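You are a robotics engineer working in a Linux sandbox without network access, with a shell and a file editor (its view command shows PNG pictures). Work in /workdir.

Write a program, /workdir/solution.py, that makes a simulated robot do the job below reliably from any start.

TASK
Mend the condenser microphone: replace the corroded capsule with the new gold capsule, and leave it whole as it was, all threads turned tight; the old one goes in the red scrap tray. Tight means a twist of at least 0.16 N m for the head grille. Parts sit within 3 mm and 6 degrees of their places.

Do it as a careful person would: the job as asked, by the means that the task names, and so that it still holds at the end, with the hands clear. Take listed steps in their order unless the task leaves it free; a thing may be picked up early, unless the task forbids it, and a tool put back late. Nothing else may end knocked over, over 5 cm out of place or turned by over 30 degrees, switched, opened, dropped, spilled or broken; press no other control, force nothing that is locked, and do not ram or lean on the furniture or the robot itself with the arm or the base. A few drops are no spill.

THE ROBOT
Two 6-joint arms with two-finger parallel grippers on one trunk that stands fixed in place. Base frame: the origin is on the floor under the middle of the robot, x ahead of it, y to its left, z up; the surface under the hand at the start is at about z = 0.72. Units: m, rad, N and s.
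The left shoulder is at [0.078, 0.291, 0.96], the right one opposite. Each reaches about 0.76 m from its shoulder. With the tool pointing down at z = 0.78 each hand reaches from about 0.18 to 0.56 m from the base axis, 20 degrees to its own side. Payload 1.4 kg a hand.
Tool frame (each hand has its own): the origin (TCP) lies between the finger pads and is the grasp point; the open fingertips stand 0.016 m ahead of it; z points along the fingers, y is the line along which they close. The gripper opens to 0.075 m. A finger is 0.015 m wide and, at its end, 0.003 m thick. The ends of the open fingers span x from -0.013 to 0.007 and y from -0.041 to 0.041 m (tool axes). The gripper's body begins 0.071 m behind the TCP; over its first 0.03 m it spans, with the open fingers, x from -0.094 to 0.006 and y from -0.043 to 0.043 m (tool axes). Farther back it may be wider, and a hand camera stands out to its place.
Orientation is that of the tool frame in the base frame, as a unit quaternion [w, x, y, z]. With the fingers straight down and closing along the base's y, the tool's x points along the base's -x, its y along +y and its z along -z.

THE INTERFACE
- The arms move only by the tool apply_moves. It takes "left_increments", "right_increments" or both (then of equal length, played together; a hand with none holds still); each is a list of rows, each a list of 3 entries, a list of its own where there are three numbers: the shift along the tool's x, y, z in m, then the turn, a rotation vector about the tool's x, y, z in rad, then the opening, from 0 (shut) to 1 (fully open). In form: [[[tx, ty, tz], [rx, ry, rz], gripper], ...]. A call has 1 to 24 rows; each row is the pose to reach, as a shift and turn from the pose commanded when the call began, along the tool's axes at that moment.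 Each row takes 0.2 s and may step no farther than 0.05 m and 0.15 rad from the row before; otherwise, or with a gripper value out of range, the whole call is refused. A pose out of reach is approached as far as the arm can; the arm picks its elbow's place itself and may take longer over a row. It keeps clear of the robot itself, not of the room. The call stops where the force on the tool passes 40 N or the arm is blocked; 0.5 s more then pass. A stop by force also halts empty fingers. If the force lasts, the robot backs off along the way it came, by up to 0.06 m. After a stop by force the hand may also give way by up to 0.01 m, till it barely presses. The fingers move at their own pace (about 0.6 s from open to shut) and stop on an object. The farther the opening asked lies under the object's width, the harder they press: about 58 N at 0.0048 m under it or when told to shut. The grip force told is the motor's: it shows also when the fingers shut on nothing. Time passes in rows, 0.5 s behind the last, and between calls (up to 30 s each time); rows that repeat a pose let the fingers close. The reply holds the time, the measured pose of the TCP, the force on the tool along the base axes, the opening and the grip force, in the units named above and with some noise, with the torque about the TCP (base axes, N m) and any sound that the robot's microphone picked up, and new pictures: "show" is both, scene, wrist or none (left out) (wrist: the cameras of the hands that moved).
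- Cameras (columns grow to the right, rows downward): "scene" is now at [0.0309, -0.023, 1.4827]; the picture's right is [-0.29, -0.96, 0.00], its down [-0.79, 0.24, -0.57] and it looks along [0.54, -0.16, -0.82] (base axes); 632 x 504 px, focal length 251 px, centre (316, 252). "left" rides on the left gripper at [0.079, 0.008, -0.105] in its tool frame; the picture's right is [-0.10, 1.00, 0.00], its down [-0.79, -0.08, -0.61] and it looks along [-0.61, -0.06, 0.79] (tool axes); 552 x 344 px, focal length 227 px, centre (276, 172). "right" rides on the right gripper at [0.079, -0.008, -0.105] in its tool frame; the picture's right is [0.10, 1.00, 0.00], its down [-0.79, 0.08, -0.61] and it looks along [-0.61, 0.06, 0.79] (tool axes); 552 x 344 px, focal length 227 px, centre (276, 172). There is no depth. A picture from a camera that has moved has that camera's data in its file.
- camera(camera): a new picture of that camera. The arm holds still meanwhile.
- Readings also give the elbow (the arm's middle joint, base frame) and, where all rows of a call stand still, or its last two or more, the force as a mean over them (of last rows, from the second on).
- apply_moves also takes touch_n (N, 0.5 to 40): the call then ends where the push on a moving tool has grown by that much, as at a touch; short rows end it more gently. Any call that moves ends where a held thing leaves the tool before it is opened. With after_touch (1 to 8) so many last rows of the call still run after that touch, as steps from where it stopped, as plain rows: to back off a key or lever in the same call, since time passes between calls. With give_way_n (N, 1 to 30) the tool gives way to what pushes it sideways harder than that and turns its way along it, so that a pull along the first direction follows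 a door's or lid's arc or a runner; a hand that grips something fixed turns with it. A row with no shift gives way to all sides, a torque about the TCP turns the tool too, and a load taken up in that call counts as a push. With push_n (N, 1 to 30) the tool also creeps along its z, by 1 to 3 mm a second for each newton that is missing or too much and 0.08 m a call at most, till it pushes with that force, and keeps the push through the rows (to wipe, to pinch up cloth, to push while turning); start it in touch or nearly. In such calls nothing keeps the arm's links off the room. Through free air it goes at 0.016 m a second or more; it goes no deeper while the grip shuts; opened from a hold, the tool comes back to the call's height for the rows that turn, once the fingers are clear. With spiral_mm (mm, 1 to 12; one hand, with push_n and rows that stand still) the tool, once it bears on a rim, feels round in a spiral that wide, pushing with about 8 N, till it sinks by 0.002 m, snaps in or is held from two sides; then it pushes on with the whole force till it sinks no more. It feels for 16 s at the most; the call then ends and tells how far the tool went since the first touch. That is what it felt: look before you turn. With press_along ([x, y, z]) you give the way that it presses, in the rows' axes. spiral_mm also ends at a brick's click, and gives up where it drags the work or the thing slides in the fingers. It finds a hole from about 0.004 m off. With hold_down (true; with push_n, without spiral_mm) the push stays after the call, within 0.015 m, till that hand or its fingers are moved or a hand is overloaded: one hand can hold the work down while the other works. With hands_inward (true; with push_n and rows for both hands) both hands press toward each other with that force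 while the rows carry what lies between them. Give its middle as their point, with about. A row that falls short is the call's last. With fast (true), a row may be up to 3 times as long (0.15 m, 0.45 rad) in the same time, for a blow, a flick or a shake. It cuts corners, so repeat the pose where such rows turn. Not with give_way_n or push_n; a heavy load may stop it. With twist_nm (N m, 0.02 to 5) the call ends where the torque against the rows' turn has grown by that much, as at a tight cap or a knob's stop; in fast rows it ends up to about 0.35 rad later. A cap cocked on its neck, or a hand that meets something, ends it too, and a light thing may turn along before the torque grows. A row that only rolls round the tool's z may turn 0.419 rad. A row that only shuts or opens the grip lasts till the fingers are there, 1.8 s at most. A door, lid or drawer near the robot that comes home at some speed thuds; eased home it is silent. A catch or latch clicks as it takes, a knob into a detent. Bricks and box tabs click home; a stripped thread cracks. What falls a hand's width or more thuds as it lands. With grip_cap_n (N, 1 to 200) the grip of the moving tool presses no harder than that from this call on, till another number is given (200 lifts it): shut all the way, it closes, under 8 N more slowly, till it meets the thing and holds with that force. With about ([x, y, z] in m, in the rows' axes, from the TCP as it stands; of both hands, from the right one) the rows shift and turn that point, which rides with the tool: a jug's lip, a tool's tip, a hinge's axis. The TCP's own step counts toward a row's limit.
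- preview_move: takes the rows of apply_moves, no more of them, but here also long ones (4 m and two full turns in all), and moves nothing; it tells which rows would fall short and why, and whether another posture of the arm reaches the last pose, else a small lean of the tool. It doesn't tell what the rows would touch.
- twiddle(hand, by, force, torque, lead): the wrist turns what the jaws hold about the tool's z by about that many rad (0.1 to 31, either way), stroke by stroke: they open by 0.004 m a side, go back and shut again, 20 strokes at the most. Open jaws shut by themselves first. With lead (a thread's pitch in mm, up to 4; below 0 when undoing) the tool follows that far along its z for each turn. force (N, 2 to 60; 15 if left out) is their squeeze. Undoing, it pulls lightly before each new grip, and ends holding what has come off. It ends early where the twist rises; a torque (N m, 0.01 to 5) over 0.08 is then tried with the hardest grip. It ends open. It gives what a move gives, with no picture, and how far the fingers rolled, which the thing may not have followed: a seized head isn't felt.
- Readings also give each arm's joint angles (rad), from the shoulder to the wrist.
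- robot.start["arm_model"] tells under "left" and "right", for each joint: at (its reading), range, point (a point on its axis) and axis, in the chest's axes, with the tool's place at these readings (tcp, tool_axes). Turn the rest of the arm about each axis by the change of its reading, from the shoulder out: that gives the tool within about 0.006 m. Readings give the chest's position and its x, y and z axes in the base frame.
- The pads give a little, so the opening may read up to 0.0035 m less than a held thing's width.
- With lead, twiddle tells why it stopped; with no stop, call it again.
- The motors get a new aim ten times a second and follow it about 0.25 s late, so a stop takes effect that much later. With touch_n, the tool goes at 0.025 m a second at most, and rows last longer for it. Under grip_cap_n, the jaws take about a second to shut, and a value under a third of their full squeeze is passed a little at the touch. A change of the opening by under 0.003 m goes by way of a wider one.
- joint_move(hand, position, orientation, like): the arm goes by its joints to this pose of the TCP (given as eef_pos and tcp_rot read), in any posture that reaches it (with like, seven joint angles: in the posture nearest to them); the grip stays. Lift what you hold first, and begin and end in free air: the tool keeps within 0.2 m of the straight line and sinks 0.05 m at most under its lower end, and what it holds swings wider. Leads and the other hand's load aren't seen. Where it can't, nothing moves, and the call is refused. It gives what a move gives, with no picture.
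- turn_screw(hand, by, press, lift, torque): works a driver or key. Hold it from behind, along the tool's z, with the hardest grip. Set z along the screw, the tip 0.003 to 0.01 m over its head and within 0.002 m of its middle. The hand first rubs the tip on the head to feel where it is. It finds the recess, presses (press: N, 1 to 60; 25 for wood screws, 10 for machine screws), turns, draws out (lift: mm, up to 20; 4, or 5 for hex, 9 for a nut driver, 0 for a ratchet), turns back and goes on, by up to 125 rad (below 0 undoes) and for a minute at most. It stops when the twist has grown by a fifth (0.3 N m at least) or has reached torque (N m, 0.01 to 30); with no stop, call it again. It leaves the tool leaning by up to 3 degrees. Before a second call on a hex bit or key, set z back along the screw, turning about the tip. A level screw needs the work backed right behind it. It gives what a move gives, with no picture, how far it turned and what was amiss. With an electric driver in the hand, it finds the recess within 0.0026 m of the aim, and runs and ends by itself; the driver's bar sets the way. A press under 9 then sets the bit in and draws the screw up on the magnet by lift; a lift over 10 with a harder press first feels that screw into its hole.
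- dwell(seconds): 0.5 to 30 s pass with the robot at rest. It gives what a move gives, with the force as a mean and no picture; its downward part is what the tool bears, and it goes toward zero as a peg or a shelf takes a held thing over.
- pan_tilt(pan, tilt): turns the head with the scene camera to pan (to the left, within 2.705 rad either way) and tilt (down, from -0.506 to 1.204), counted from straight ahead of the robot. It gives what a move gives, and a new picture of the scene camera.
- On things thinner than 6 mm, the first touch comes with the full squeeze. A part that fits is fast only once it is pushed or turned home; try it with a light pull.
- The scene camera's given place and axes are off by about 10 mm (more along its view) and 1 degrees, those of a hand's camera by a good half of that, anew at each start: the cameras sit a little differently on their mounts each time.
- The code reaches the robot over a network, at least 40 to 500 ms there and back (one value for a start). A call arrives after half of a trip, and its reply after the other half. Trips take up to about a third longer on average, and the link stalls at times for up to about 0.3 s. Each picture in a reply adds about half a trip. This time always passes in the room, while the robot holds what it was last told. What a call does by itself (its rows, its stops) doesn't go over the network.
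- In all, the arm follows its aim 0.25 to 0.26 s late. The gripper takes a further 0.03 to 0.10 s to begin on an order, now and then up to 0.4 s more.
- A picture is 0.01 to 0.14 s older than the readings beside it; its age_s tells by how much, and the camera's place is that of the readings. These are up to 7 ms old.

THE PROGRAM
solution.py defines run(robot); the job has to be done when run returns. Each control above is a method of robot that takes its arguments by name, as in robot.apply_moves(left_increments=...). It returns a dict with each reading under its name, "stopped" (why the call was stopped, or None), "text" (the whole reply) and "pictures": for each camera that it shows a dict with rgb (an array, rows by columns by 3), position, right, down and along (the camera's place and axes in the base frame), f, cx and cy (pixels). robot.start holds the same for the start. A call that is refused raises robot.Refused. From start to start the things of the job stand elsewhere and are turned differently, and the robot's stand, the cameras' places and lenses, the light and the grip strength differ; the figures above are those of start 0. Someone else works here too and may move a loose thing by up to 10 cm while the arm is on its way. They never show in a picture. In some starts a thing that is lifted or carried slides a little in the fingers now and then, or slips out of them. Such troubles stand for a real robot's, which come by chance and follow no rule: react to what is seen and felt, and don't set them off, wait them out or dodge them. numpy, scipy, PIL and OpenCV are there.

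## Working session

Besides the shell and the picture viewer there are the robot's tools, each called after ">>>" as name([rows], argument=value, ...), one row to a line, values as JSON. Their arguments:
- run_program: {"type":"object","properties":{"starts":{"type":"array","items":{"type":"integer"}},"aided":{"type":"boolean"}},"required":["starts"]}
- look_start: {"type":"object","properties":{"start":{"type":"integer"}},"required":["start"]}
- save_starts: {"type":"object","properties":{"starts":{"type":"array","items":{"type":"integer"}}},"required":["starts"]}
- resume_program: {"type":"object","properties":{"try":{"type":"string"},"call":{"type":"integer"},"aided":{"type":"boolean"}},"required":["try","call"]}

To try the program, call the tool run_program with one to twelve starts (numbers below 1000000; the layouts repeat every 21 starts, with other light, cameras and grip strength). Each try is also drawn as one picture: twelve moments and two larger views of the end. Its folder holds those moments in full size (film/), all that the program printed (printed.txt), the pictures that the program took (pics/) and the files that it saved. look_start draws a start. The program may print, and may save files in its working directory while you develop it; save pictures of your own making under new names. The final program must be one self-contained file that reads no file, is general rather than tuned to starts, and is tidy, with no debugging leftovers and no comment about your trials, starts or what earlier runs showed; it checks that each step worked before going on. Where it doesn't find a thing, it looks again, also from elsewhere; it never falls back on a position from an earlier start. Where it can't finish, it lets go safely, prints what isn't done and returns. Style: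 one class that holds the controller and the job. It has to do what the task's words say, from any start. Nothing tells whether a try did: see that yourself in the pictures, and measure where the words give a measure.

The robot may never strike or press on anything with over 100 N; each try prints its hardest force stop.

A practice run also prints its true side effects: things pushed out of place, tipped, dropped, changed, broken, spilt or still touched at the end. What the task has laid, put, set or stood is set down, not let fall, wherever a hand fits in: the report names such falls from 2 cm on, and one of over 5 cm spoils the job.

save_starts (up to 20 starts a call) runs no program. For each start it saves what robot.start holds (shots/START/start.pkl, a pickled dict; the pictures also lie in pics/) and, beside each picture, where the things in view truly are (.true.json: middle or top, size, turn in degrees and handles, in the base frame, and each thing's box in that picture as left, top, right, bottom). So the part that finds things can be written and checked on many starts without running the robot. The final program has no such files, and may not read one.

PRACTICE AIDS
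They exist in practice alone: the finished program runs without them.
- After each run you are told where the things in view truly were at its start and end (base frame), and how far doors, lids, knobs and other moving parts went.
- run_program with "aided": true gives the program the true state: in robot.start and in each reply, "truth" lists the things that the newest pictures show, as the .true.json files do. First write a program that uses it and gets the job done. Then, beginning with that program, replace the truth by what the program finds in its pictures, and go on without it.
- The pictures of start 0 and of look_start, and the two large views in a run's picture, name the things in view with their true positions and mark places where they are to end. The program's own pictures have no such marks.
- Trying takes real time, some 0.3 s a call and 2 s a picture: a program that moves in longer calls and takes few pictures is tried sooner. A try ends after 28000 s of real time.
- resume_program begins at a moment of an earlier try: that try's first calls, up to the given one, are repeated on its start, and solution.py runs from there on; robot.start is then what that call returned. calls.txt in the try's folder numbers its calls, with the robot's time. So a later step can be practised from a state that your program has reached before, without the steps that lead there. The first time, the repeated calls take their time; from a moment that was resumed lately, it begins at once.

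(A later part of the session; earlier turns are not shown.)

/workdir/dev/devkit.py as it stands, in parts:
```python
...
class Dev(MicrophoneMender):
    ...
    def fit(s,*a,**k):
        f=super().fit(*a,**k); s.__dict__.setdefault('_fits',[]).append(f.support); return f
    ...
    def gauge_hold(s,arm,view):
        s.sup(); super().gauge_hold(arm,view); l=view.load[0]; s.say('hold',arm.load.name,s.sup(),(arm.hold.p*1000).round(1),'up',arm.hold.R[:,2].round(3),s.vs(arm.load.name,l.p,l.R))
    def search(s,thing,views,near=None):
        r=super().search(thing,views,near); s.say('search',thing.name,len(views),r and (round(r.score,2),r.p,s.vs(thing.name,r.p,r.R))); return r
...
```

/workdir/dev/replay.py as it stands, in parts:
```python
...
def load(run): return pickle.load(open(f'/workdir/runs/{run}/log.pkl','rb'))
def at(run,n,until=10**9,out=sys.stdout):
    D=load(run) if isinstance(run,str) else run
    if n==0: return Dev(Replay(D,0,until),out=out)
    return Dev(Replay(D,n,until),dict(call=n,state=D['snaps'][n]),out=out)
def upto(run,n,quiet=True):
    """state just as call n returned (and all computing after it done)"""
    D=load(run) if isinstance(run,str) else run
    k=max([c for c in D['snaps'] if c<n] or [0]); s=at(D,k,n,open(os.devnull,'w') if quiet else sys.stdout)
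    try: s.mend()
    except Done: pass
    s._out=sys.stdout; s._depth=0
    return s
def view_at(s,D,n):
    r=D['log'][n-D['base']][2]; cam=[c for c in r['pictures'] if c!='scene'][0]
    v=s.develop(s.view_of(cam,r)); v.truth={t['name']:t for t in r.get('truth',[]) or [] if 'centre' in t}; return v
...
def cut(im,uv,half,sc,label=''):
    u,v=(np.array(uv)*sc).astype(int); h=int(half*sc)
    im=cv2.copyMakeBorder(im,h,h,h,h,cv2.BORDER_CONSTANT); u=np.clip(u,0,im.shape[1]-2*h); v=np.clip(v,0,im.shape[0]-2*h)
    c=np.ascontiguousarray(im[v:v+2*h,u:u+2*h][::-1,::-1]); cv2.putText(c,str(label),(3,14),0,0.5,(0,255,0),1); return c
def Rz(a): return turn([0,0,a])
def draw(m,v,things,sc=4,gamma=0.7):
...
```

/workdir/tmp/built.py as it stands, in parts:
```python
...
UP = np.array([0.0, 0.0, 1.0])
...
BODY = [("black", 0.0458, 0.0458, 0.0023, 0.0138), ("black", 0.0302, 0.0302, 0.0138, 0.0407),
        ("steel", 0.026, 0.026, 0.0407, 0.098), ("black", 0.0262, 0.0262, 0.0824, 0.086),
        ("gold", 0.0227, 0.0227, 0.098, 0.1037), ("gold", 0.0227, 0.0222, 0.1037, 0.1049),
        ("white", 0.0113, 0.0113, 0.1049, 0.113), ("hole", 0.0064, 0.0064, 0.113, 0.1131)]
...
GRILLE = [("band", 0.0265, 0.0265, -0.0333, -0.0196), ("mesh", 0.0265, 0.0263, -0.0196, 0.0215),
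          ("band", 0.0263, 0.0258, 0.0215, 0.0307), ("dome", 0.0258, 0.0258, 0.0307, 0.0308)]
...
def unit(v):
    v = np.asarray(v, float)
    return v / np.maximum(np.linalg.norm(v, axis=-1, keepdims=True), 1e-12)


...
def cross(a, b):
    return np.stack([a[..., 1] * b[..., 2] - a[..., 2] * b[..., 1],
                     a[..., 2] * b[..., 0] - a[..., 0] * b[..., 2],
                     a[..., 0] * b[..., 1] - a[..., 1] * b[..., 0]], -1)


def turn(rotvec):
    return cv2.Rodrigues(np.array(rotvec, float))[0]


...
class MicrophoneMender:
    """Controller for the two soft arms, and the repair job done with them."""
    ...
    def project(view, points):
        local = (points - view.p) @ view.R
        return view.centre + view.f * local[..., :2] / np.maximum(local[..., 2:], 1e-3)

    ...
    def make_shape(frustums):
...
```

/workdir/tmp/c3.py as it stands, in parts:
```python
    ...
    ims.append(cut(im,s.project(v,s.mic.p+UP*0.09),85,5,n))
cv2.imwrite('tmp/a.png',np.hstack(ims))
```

```bash
cd /workdir; cat > tmp/d1.py <<'EOF'
# build evaluation set: pictures with a held thing close over the mic
import sys; sys.path.insert(0,'dev')
from replay import *
import re
S=[]
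for run in sys.argv[1:]:
    D=load(run); txt=open(f'runs/{run}/dev.txt').read().split('\n'); rows={}
    for l in txt:
        m=re.match(r'\[(\d+) t=\d+\]\s+(hold|track) (\w+)',l); d=re.search(r' d\[([^\]]*)\]',l)
        if m and d and 'False' not in l: rows.setdefault(int(m[1]),{})[m[2]]=(m[3],np.array(d[1].split(),float)/1000,l)
    k=0
    for n,r in rows.items():
        if len(r)<2 or r['track'][0]!='microphone' or k>11: continue
        sn=max(c for c in D['snaps'] if c<=n); s=at(D,sn,out=open(os.devnull,'w'))
        v=view_at(s,D,n); k+=1
        l=r['hold'][2]; hp=np.array(re.search(r'sup [\d.]+ \[([^\]]*)\]',l)[1].split(),float)/1000; upv=np.array(re.search(r'up \[([^\]]*)\]',l)[1].split(),float)
        yaw=float(re.search(r' yaw(-?\d+)',l)[1])
        S.append(dict(run=run,n=n,view=v,name=r['hold'][0],hp=hp,up=upv,yaw=yaw,dmic=r['track'][1],truth=v.truth))
pickle.dump(S,open('tmp/evalset.pkl','wb')); print(len(S))
EOF
python tmp/d1.py 020_start0 020_start5 020_start10 020_start3 022_start10 022_start14 022_start3
cat > tmp/d2.py <<'EOF'
import sys; sys.path.insert(0,'dev')
from replay import *
S=pickle.load(open('tmp/evalset.pkl','rb'))
m=MicrophoneMender(Record(start=pickle.load(open('shots/0/start.pkl','rb'))))
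def ev(tilt=0.006,body=BODY,grille=GRILLE,verbose=False,zs=0.003):
    out=[]
    bs=m.make_shape(body); gs=m.make_shape(grille)
    for e in S:
        v=e['view']; T=e['truth']; isg=e['name']=='grille'
        tm=np.array(T['microphone body']['centre'])-UP*0.0565; t=T['head grille' if isg else 'gold capsule']
        z=unit(v.tool_R@e['up']); R=turn(cross(UP,z))@Rz(np.radians(e['yaw']))
        held=Record(shape=gs if isg else m.gold.shape,p=v.tool_p+v.tool_R@e['hp'],R=R)
        mic=Record(shape=bs,p=tm+e['dmic'],R=np.eye(3)); v.load=[]
        play=0.01 if isg else 0.06
        held=m.fit(held,[v],[0.004,0.0007,0.004,play,0.1,play],[mic],v.tool_R); v.load=[held]
        mic=m.fit(mic,[v],[0.005,0.005,zs,tilt,tilt,0.2]); v.load=[]
        c=held.p+held.R[:,2]*(0 if isg else -0.0075)
        err=((c-mic.p)@mic.R-(np.array(t['centre'])-tm))*1000
        ray=unit(c-v.p); fw=unit(ray*[1,1,0]); sd=cross(UP,fw)
        out.append((e['run'],e['name'],t['centre'][2],err@fw,err@sd,err[2],np.degrees(mic.R[:,2]@fw),mic.support,held.support))
        if verbose: print(e['run'],e['n'],e['name'],t['centre'][2],np.round(out[-1][3:],2))
    return out
def summ(out,tag):
    for nm in ('grille','gold'):
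        per={}
        for o in out:
            if o[1]==nm and o[2]<0.875: per.setdefault(o[0],[]).append(o[3:7])
        a=np.array([np.mean(x,0) for x in per.values()]); allv=np.vstack([np.array(x) for x in per.values()])
        print(tag,nm,'per start fw',a[:,0].round(1),'mean',a.mean(0).round(2),'sd',a.std(0).round(2),'within',np.round(np.sqrt(np.mean([np.var(np.array(x)[:,0]) for x in per.values() if len(x)>1])),2))
if __name__=='__main__':
    summ(ev(verbose=True),'base')
    for tilt in (0.002,0.012,0.03): summ(ev(tilt),f'tilt{tilt}')
EOF
python tmp/d2.py
```

```text
46
020_start0 51 grille 0.935 [ 4.4  -0.01 -5.03  0.21  0.62  0.7 ]
020_start0 132 gold 0.897 [ 0.4   0.13 -0.41  0.3   0.92  0.83]
020_start0 135 gold 0.866 [ 0.55 -0.41  0.04  0.25  0.93  0.76]
020_start0 142 gold 0.851 [ 1.52 -0.85 -1.95  0.1   0.9   0.87]
020_start0 158 grille 0.938 [ 4.46  0.71 -5.46 -0.    0.56  0.72]
020_start0 161 grille 0.868 [0.1  0.84 0.41 0.03 0.89 0.69]
020_start0 163 grille 0.867 [ 0.74  0.25 -0.96  0.12  0.79  0.8 ]
020_start0 169 grille 0.858 [ 1.61  0.39 -0.45  0.2   0.92  0.77]
020_start5 52 grille 0.942 [ 4.19  0.08 -4.21 -0.13  0.61  0.87]
020_start5 115 gold 0.909 [ 1.17  0.38 -0.85  0.    0.92  0.92]
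020_start5 118 gold 0.864 [ 0.84 -0.5  -0.4   0.03  0.88  0.92]
020_start5 124 gold 0.856 [ 0.4  -0.52  0.12  0.16  0.88  0.87]
020_start5 128 gold 0.861 [ 0.56  0.06  0.31 -0.01  0.89  0.9 ]
020_start5 130 gold 0.862 [ 0.35 -0.27  0.52 -0.01  0.89  0.91]
020_start5 133 gold 0.863 [ 1.18 -0.88 -0.33 -0.15  0.9   0.9 ]
020_start5 140 gold 0.858 [ 0.66 -0.25 -0.38  0.06  0.87  0.89]
020_start5 144 gold 0.861 [-0.31 -0.46  0.69 -0.02  0.89  0.92]
020_start5 146 gold 0.864 [ 0.95  0.1   0.12 -0.09  0.89  0.92]
020_start5 149 gold 0.86 [-0.52 -0.85  0.89  0.02  0.89  0.92]
020_start5 155 gold 0.854 [ 0.2  -0.85  0.1   0.09  0.88  0.91]
020_start10 52 grille 0.93 [ 4.98  1.05 -3.31  0.26  0.61  0.68]
020_start3 52 grille 0.933 [ 2.35  0.22 -2.93  0.21  0.58  0.72]
022_start10 52 grille 0.926 [ 2.8   1.03 -1.33  0.37  0.6   0.69]
022_start10 93 gold 0.906 [ 4.12  0.54 -2.04  0.28  0.85  0.93]
022_start10 96 gold 0.867 [ 2.48  0.64 -0.43  0.38  0.84  0.89]
022_start10 117 grille 0.939 [ 3.52 -0.04 -1.82  0.61  0.73  0.78]
022_start10 121 grille 0.867 [ 3.03 -0.43 -1.66  0.29  0.8   0.73]
022_start10 125 grille 0.858 [ 4.66 -0.51 -2.97  0.21  0.87  0.78]
022_start14 51 grille 0.938 [ 3.32  0.57 -4.28  0.26  0.48  0.63]
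022_start14 87 gold 0.905 [ 0.77  0.09 -0.82 -0.22  0.9   0.8 ]
022_start14 91 gold 0.864 [-3.16  0.3   1.41  0.25  0.58  0.77]
022_start14 93 gold 0.866 [ 1.85  0.38  0.88 -0.32  0.52  0.77]
022_start14 95 gold 0.864 [ 2.52  0.79  1.3  -0.29  0.52  0.8 ]
022_start14 116 gold 0.904 [ 1.68 -0.39 -0.57  0.51  0.91  0.87]
022_start14 119 gold 0.867 [ 2.32  0.14 -2.35  0.4   0.9   0.85]
022_start14 137 grille 0.934 [-0.09  0.39 -0.45  0.25  0.58  0.69]
022_start14 140 grille 0.865 [-0.26 -0.69  0.39  0.02  0.78  0.8 ]
022_start14 145 grille 0.856 [ 0.57  0.46 -1.12  0.16  0.86  0.81]
022_start14 704 grille 0.934 [ 3.23  1.13 -2.21  0.16  0.46  0.73]
022_start14 706 grille 0.931 [ 1.01  0.62 -1.04  0.35  0.67  0.81]
022_start3 52 grille 0.932 [ 2.21  0.49 -1.86  0.08  0.58  0.74]
022_start3 91 gold 0.907 [0.27 0.41 0.15 0.05 0.67 0.82]
022_start3 95 gold 0.862 [ 1.9   0.84 -1.91  0.2   0.78  0.75]
022_start3 120 grille 0.942 [ 0.55  0.32 -0.22  0.17  0.69  0.56]
022_start3 124 grille 0.868 [-0.68  0.5   0.59  0.1   0.86  0.6 ]
022_start3 129 grille 0.856 [-0.59 -0.25  0.88  0.14  0.89  0.71]
base grille per start fw [ 0.8  3.8  0.2 -0.6] mean [ 1.05  0.01 -0.57  0.14] sd [1.7  0.35 1.1  0.06] within 0.55
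base gold per start fw [1.  0.4 2.5 0.9 1.9] mean [ 1.35  0.16 -0.57  0.15] sd [0.74 0.59 0.81 0.14] within 1.42
tilt0.002 grille per start fw [ 1.4  4.7  0.5 -0.4] mean [ 1.57  0.19 -1.13  0.03] sd [1.93 0.58 1.31 0.01] within 0.63
tilt0.002 gold per start fw [1.2 0.6 4.  1.1 2.5] mean [ 1.88  0.29 -1.1   0.03] sd [1.23 0.84 1.04 0.02] within 1.55
tilt0.012 grille per start fw [ 0.3  0.5 -0.4 -0.7] mean [-0.07 -0.02  0.6   0.33] sd [0.48 0.33 0.39 0.28] within 0.27
tilt0.012 gold per start fw [0.6 0.9 1.9 0.8 1.8] mean [ 1.21  0.13 -0.42  0.19] sd [0.55 0.55 0.74 0.21] within 1.4
tilt0.03 grille per start fw [ 0.3  0.3 -0.4 -0.7] mean [-0.12 -0.03  0.64  0.35] sd [0.45 0.33 0.42 0.29] within 0.27
tilt0.03 gold per start fw [0.6 1.1 1.5 0.6 1.8] mean [ 1.12  0.11 -0.38  0.23] sd [0.48 0.54 0.79 0.26] within 1.55
```

```bash
cd /workdir; sed -i 's/k>11/k>40/' tmp/d1.py; python tmp/d1.py 022_start14; cat > tmp/d3.py <<'EOF'
import sys; sys.path.insert(0,'tmp')
from d2 import *
ev(0.02,verbose=True)
D=load('022_start14'); ims=[]
for n in (706,710,716):
    try:
        s=upto(D,n); v=view_at(s,D,n); L=s.left; s.gauge_hold(L,v)
    except Exception as e: print(n,e); continue
    im=draw(s,v,[v.load[0],s.mic,s.gold],sc=3)
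    ims.append(cut(im,s.project(v,s.mic.p+UP*0.12),100,3,n))
cv2.imwrite('tmp/a.png',np.hstack(ims))
EOF
python tmp/d3.py | tail -32; sed -n 488,512p runs/022_start14/dev.txt | cut -c1-200
```

```text
41
022_start14 710 grille 0.869 [ 0.73  0.08 -0.38  0.02  0.84  0.76]
022_start14 712 grille 0.87 [0.47 0.03 0.16 0.14 0.81 0.77]
022_start14 714 grille 0.868 [-0.24 -0.19  0.55  0.13  0.82  0.75]
022_start14 716 grille 0.856 [-0.5   1.39  1.24  0.15  0.89  0.82]
022_start14 1278 grille 0.935 [ 3.99  0.07 -5.89  0.83  0.5   0.76]
022_start14 1280 grille 0.939 [ 6.4   0.17 -2.45 -0.58  0.46  0.76]
022_start14 1283 grille 0.873 [ 4.18  0.25 -3.95  0.16  0.8   0.72]
022_start14 1285 grille 0.872 [ 4.84 -0.07 -3.77  0.26  0.8   0.72]
022_start14 1287 grille 0.873 [ 3.83  0.38 -3.52  0.26  0.79  0.72]
022_start14 1290 grille 0.858 [ 0.07 -0.07 -0.24  0.33  0.87  0.82]
022_start14 1293 grille 0.865 [ 1.04 -0.86 -0.79  0.07  0.79  0.82]
022_start14 1296 grille 0.856 [-0.21 -0.2   1.01  0.26  0.89  0.83]
022_start14 1987 grille 0.936 [ 3.31 -0.02 -4.2   0.69  0.46  0.71]
022_start14 1989 grille 0.933 [ 0.43 -0.12 -0.09  0.48  0.68  0.83]
022_start14 1993 grille 0.87 [ 1.6   0.06 -1.04  0.02  0.83  0.81]
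022_start14 1995 grille 0.871 [ 0.99 -0.47  0.08  0.05  0.85  0.82]
022_start14 1997 grille 0.869 [ 0.53  0.07 -0.23  0.02  0.81  0.78]
022_start14 1999 grille 0.856 [ 0.3  -0.1   0.25  0.31  0.89  0.85]
022_start14 2545 grille 0.935 [ 2.57 -0.22 -3.41  0.63  0.45  0.68]
022_start14 2547 grille 0.933 [-0.12 -1.   -1.36  0.54  0.72  0.79]
022_start14 2550 grille 0.869 [ 0.31 -0.25 -0.1   0.09  0.82  0.75]
022_start14 2552 grille 0.868 [ 0.57 -0.99  0.36  0.11  0.82  0.75]
022_start14 2555 grille 0.856 [-0.13 -0.01  0.83  0.29  0.89  0.82]
022_start14 3117 grille 0.936 [ 3.86 -0.28 -3.79  0.7   0.46  0.71]
022_start14 3119 grille 0.936 [ 7.18  0.18 -1.68 -0.87  0.47  0.74]
022_start14 3123 grille 0.865 [ 1.06 -0.01  0.08  0.06  0.78  0.84]
022_start14 3126 grille 0.856 [-0.39 -0.16  1.25  0.14  0.86  0.86]
022_start14 3718 grille 0.938 [ 6.39  0.79 -2.36 -0.28  0.47  0.72]
022_start14 3720 grille 0.934 [ 2.12  1.1  -2.41  0.49  0.63  0.76]
706 dev cap
710 dev cap
716 dev cap
[704 t=1226] == ADVANCE [('micr', 'table', False), ('gril', 'hand', np.False_), ('corr', 'tray', True), ('gold', 'mic', np.True_)] cpu 25
[704 t=1226] put_on left 
[704 t=1226]  approach_mic left  0.075 0.105
[705 t=1229]   go    p [0.2779 0.2104 0.9194] z [-0.002  0.013 -1.   ] dq [ -7 -29  14 -21 -12 -23] roll -0.393 F [2.9, -2.5, 0.3] w 0.0492
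[706 t=1230]   hold grille sup 0.82 [-46.9  -0.1 -10.4] up [-0.011  0.011 -1.   ] T[0.32, 0.181, 0.931] y-69.0 t0 d[-11.1  -5.8  -1.8] yaw-22 tilt1.3
[706 t=1230]   track microphone True sup 0.77 moved [ 0.4 -0.1 -0.3] T[0.325, 0.179, 0.777] y122.0 t0 d[-14.1  -5.5  -0.7] yaw-0 tilt0.7
[707 t=1233]   come_down  0.057   p [0.2773 0.2098 0.8571] z [ 0.008  0.007 -1.   ] dq [ -6  -3  -7  -6  -6 -16] roll -0.396 F [-0.3, 0.1, -1.5] w 0.0492
[707 t=1233]  enter left  0.105 0.1033
[709 t=1243]   settle  0.002 2 miss [ 1.  -0.6  1.1]  p [0.2836 0.2077 0.8546] z [ 0.046 -0.016 -0.999] dq [ -1  -7  -6  -2  -5 -12] roll -0.4 F [0.3, 0.2, -1.4] w 0.0492
[710 t=1244]   hold grille sup 0.77 [-45.8  -0.2 -11.7] up [-0.003  0.015 -1.   ] T[0.326, 0.179, 0.869] y-69.0 t4 d[-12.9  -5.6  -0.8] yaw-22 tilt2.3
[710 t=1244]   track microphone True sup 0.84 moved [-0.1 -0.5  0.4] T[0.325, 0.179, 0.777] y122.0 t0 d[-14.4  -5.7  -0.3] yaw-0 tilt0.6
[711 t=1249]   settle  0.002 2 miss [ 0.  -0.2 -0.6]  p [0.2848 0.2065 0.8559] z [ 0.047 -0.011 -0.999] dq [-1 -4 -4 -4 -3 -8] roll -0.401 F [0.8, 0.0, -1.3] w 0.0492
[712 t=1250]   hold grille sup 0.78 [-45.6  -0.2 -11.8] up [-0.001  0.015 -1.   ] T[0.327, 0.177, 0.87] y-70.0 t4 d[-12.9  -4.9  -0.5] yaw-23 tilt2.3
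[712 t=1250]   track microphone True sup 0.81 moved [-0.1  0.7 -0.2] T[0.325, 0.179, 0.777] y122.0 t0 d[-14.4  -5.1  -0.5] yaw-0 tilt0.6
[713 t=1256]   settle  0.002 2 miss [0.2 0.2 0.5]  p [0.2849 0.2067 0.8544] z [ 0.047 -0.007 -0.999] dq [ -3  -6  -6  -1  -5 -10] roll -0.399 F [0.2, 0.4, -0.8] w 0.0492
[714 t=1257]   hold grille sup 0.76 [-45.6  -0.2 -11.9] up [-0.001  0.017 -1.   ] T[0.328, 0.177, 0.868] y-69.0 t4 d[-13.8  -4.8  -0. ] yaw-23 tilt2.2
[714 t=1257]   track microphone True sup 0.82 moved [-0.2 -0.4  0. ] T[0.325, 0.179, 0.777] y122.0 t0 d[-14.6  -5.5  -0.5] yaw-0 tilt0.6
[714 t=1257]   trim 0.105 foot [  4.4  -2.2 114.7] miss [ 0.21 -0.01]  p [0.2849 0.2066 0.8544] z [ 0.047 -0.007 -0.999] dq [ -3  -6  -6  -1  -5 -10] roll -0.399 F [0.0, 0.9, -0.9] w 0.0492
[715 t=1260]   lower 0.0157 foot [ -0.7  -0.6 101.9]  p [0.2805 0.2079 0.8434] z [ 0.007  0.01  -1.   ] dq [ -5  38  -7   4  -2 -10] roll -0.398 F [-0.6, 1.6, 4.5] w 0.0492
[716 t=1260]  hold grille sup 0.83 [-45.   -0.2 -12.5] up [-0.011  0.02  -1.   ] T[0.324, 0.178, 0.856] y-69.0 t0 d[-14.1  -4.4  -0.2] yaw-23 tilt0.9
[716 t=1260]  track microphone True sup 0.89 moved [-0.9 -0.1 -0.5] T[0.325, 0.179, 0.777] y122.0 t0 d[-15.7  -5.8  -1. ] yaw-0 tilt0.4
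[718 t=1263]  let_go mic 0.075   p [0.281  0.2073 0.8444] z [ 0.01  0.01 -1.  ] dq [ -4  -2  -4  -3  -5 -10] roll -0.398 F [1.8, 0.1, -0.7] w 0.075
[719 t=1266]  lift 0.075   p [0.281  0.2076 0.9217] z [ 0.016  0.005 -1.   ] dq [ 3  3 -4 -5 -3 -3] roll -0.4 F [-0.2, 0.5, -0.2] w 0.075
[719 t=1266] == ADVANCE [('micr', 'table', False), ('gril', 'mic', np.False_), ('corr', 'tray', True), ('gold', 'mic', np.True_)] cpu 27
[719 t=1266] screw_downTraceback (most recent call last):
  File "/workdir/tmp/d3.py", line 11, in <module>
    cv2.imwrite('tmp/a.png',np.hstack(ims))
                            ~~~~~~~~~^^^^^
    return _nx.concatenate(arrs, 1, dtype=dtype, casting=casting)
           ~~~~~~~~~~~~~~~^^^^^^^^^^^^^^^^^^^^^^^^^^^^^^^^^^^^^^^
ValueError: need at least one array to concatenate
```

```bash
cd /workdir; echo "CAP=1e9; MAXSET=1e9" >> dev/replay.py; cat > tmp/d3.py <<'EOF'
import sys; sys.path.insert(0,'tmp')
from d2 import *
D=load('022_start14'); ims=[]
for n in (710,1285,1280):
    s=upto(D,n); v=view_at(s,D,n); L=s.left; s.gauge_hold(L,v)
    im=draw(s,v,[v.load[0],s.mic,s.gold],sc=3)
    ims.append(cut(im,s.project(v,s.mic.p+UP*0.12),100,3,n))
cv2.imwrite('tmp/a.png',np.hstack(ims))
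EOF
python tmp/d3.py; grep -E "^\[12(78|8.|9.) " runs/022_start14/dev.txt | grep -E "hold|track" | cut -c1-190
```

```text
[710 t=1244] hold grille sup 0.77 [-45.6  -0.1 -11.9] up [-0.001  0.016 -1.   ] T[0.326, 0.179, 0.869] y-69.0 t4 d[-13.   -5.4  -0.6] yaw-22 tilt2.4
[1285 t=2115] hold grille sup 0.72 [-49.6   0.1  -6.6] up [-0.028 -0.003 -1.   ] T[0.325, 0.178, 0.872] y-131.0 t5 d[-8.8 -6.5 -4.3] yaw-0 tilt2.0
[1280 t=2099] hold grille sup 0.75 [-49.1  -0.   -7.3] up [-0.022 -0.004 -1.   ] T[0.317, 0.182, 0.939] y-131.0 t4 d[-8.7 -5.5 -3.9] yaw0 tilt1.6
[1278 t=2096]  hold grille sup 0.70 [-53.4   0.   -1.9] up [-0.075 -0.001 -0.997] T[0.323, 0.179, 0.935] y-131.0 t1 d[-5.8 -7.8 -9.4] yaw0 tilt5.6
[1278 t=2096]  track microphone True sup 0.58 moved [0.2 0.7 0.1] T[0.327, 0.177, 0.777] y-45.0 t0 d[-14.7  -4.8  -0.3] yaw-0 tilt0.5
[1280 t=2099]   hold grille sup 0.76 [-50.1   0.   -6. ] up [-0.035 -0.003 -0.999] T[0.317, 0.182, 0.939] y-131.0 t4 d[-7.8 -6.  -5.1] yaw0 tilt0.9
[1280 t=2099]   track microphone True sup 0.60 moved [ 1.  -0.2 -0.3] T[0.327, 0.177, 0.777] y-45.0 t0 d[-13.9  -4.8  -0.6] yaw-0 tilt0.5
[1283 t=2108]   hold grille sup 0.73 [-49.8   0.1  -6.3] up [-0.028 -0.004 -1.   ] T[0.324, 0.178, 0.873] y-131.0 t6 d[-9.2 -6.  -4.6] yaw-0 tilt2.5
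[1283 t=2108]   track microphone True sup 0.80 moved [0.1 0.5 0.1] T[0.327, 0.177, 0.777] y-45.0 t0 d[-13.7  -4.6  -0.5] yaw-0 tilt0.4
[1285 t=2115]   hold grille sup 0.72 [-49.6   0.1  -6.5] up [-0.028 -0.003 -1.   ] T[0.325, 0.178, 0.872] y-131.0 t5 d[-8.8 -6.5 -4.4] yaw-0 tilt2.0
[1285 t=2115]   track microphone True sup 0.80 moved [-0.2 -0.1 -0.1] T[0.327, 0.177, 0.777] y-45.0 t0 d[-13.8  -4.6  -0.5] yaw-0 tilt0.5
[1287 t=2121]   hold grille sup 0.73 [-49.5   0.   -6.7] up [-0.026 -0.002 -1.   ] T[0.325, 0.178, 0.873] y-131.0 t6 d[-9.2 -6.  -4.6] yaw0 tilt2.2
[1287 t=2121]   track microphone True sup 0.79 moved [-0.1 -0.1 -0.1] T[0.327, 0.177, 0.777] y-45.0 t0 d[-13.8  -4.7  -0.6] yaw-0 tilt0.5
[1290 t=2130]  hold grille sup 0.82 [-46.9  -0.2 -10.1] up [ 0.005  0.003 -1.   ] T[0.322, 0.179, 0.858] y-131.0 t3 d[-13.   -4.1  -2.2] yaw0 tilt1.1
[1290 t=2130]  track microphone True sup 0.86 moved [-0.6  0.7 -0.2] T[0.327, 0.177, 0.777] y-45.0 t0 d[-14.5  -4.1  -0.9] yaw-0 tilt0.4
[1293 t=2138]   hold grille sup 0.84 [-48.1   0.2  -7.3] up [-0.034 -0.004 -0.999] T[0.33, 0.177, 0.865] y-152.0 t2 d[-13.2  -5.2  -0.7] yaw-22 tilt1.3
[1293 t=2138]   track microphone True sup 0.79 moved [ 0.4 -0.9  0.5] T[0.327, 0.177, 0.777] y-45.0 t0 d[-14.1  -5.   -0.4] yaw-0 tilt0.5
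[1296 t=2147]  hold grille sup 0.83 [-47.8  -0.1  -8.3] up [-0.008 -0.003 -1.   ] T[0.327, 0.177, 0.856] y-152.0 t0 d[-14.9  -5.4  -0.4] yaw-22 tilt0.7
[1296 t=2147]  track microphone True sup 0.89 moved [-1.8 -0.4 -0.4] T[0.327, 0.177, 0.777] y-45.0 t0 d[-15.9  -5.5  -0.8] yaw-0 tilt0.5
```

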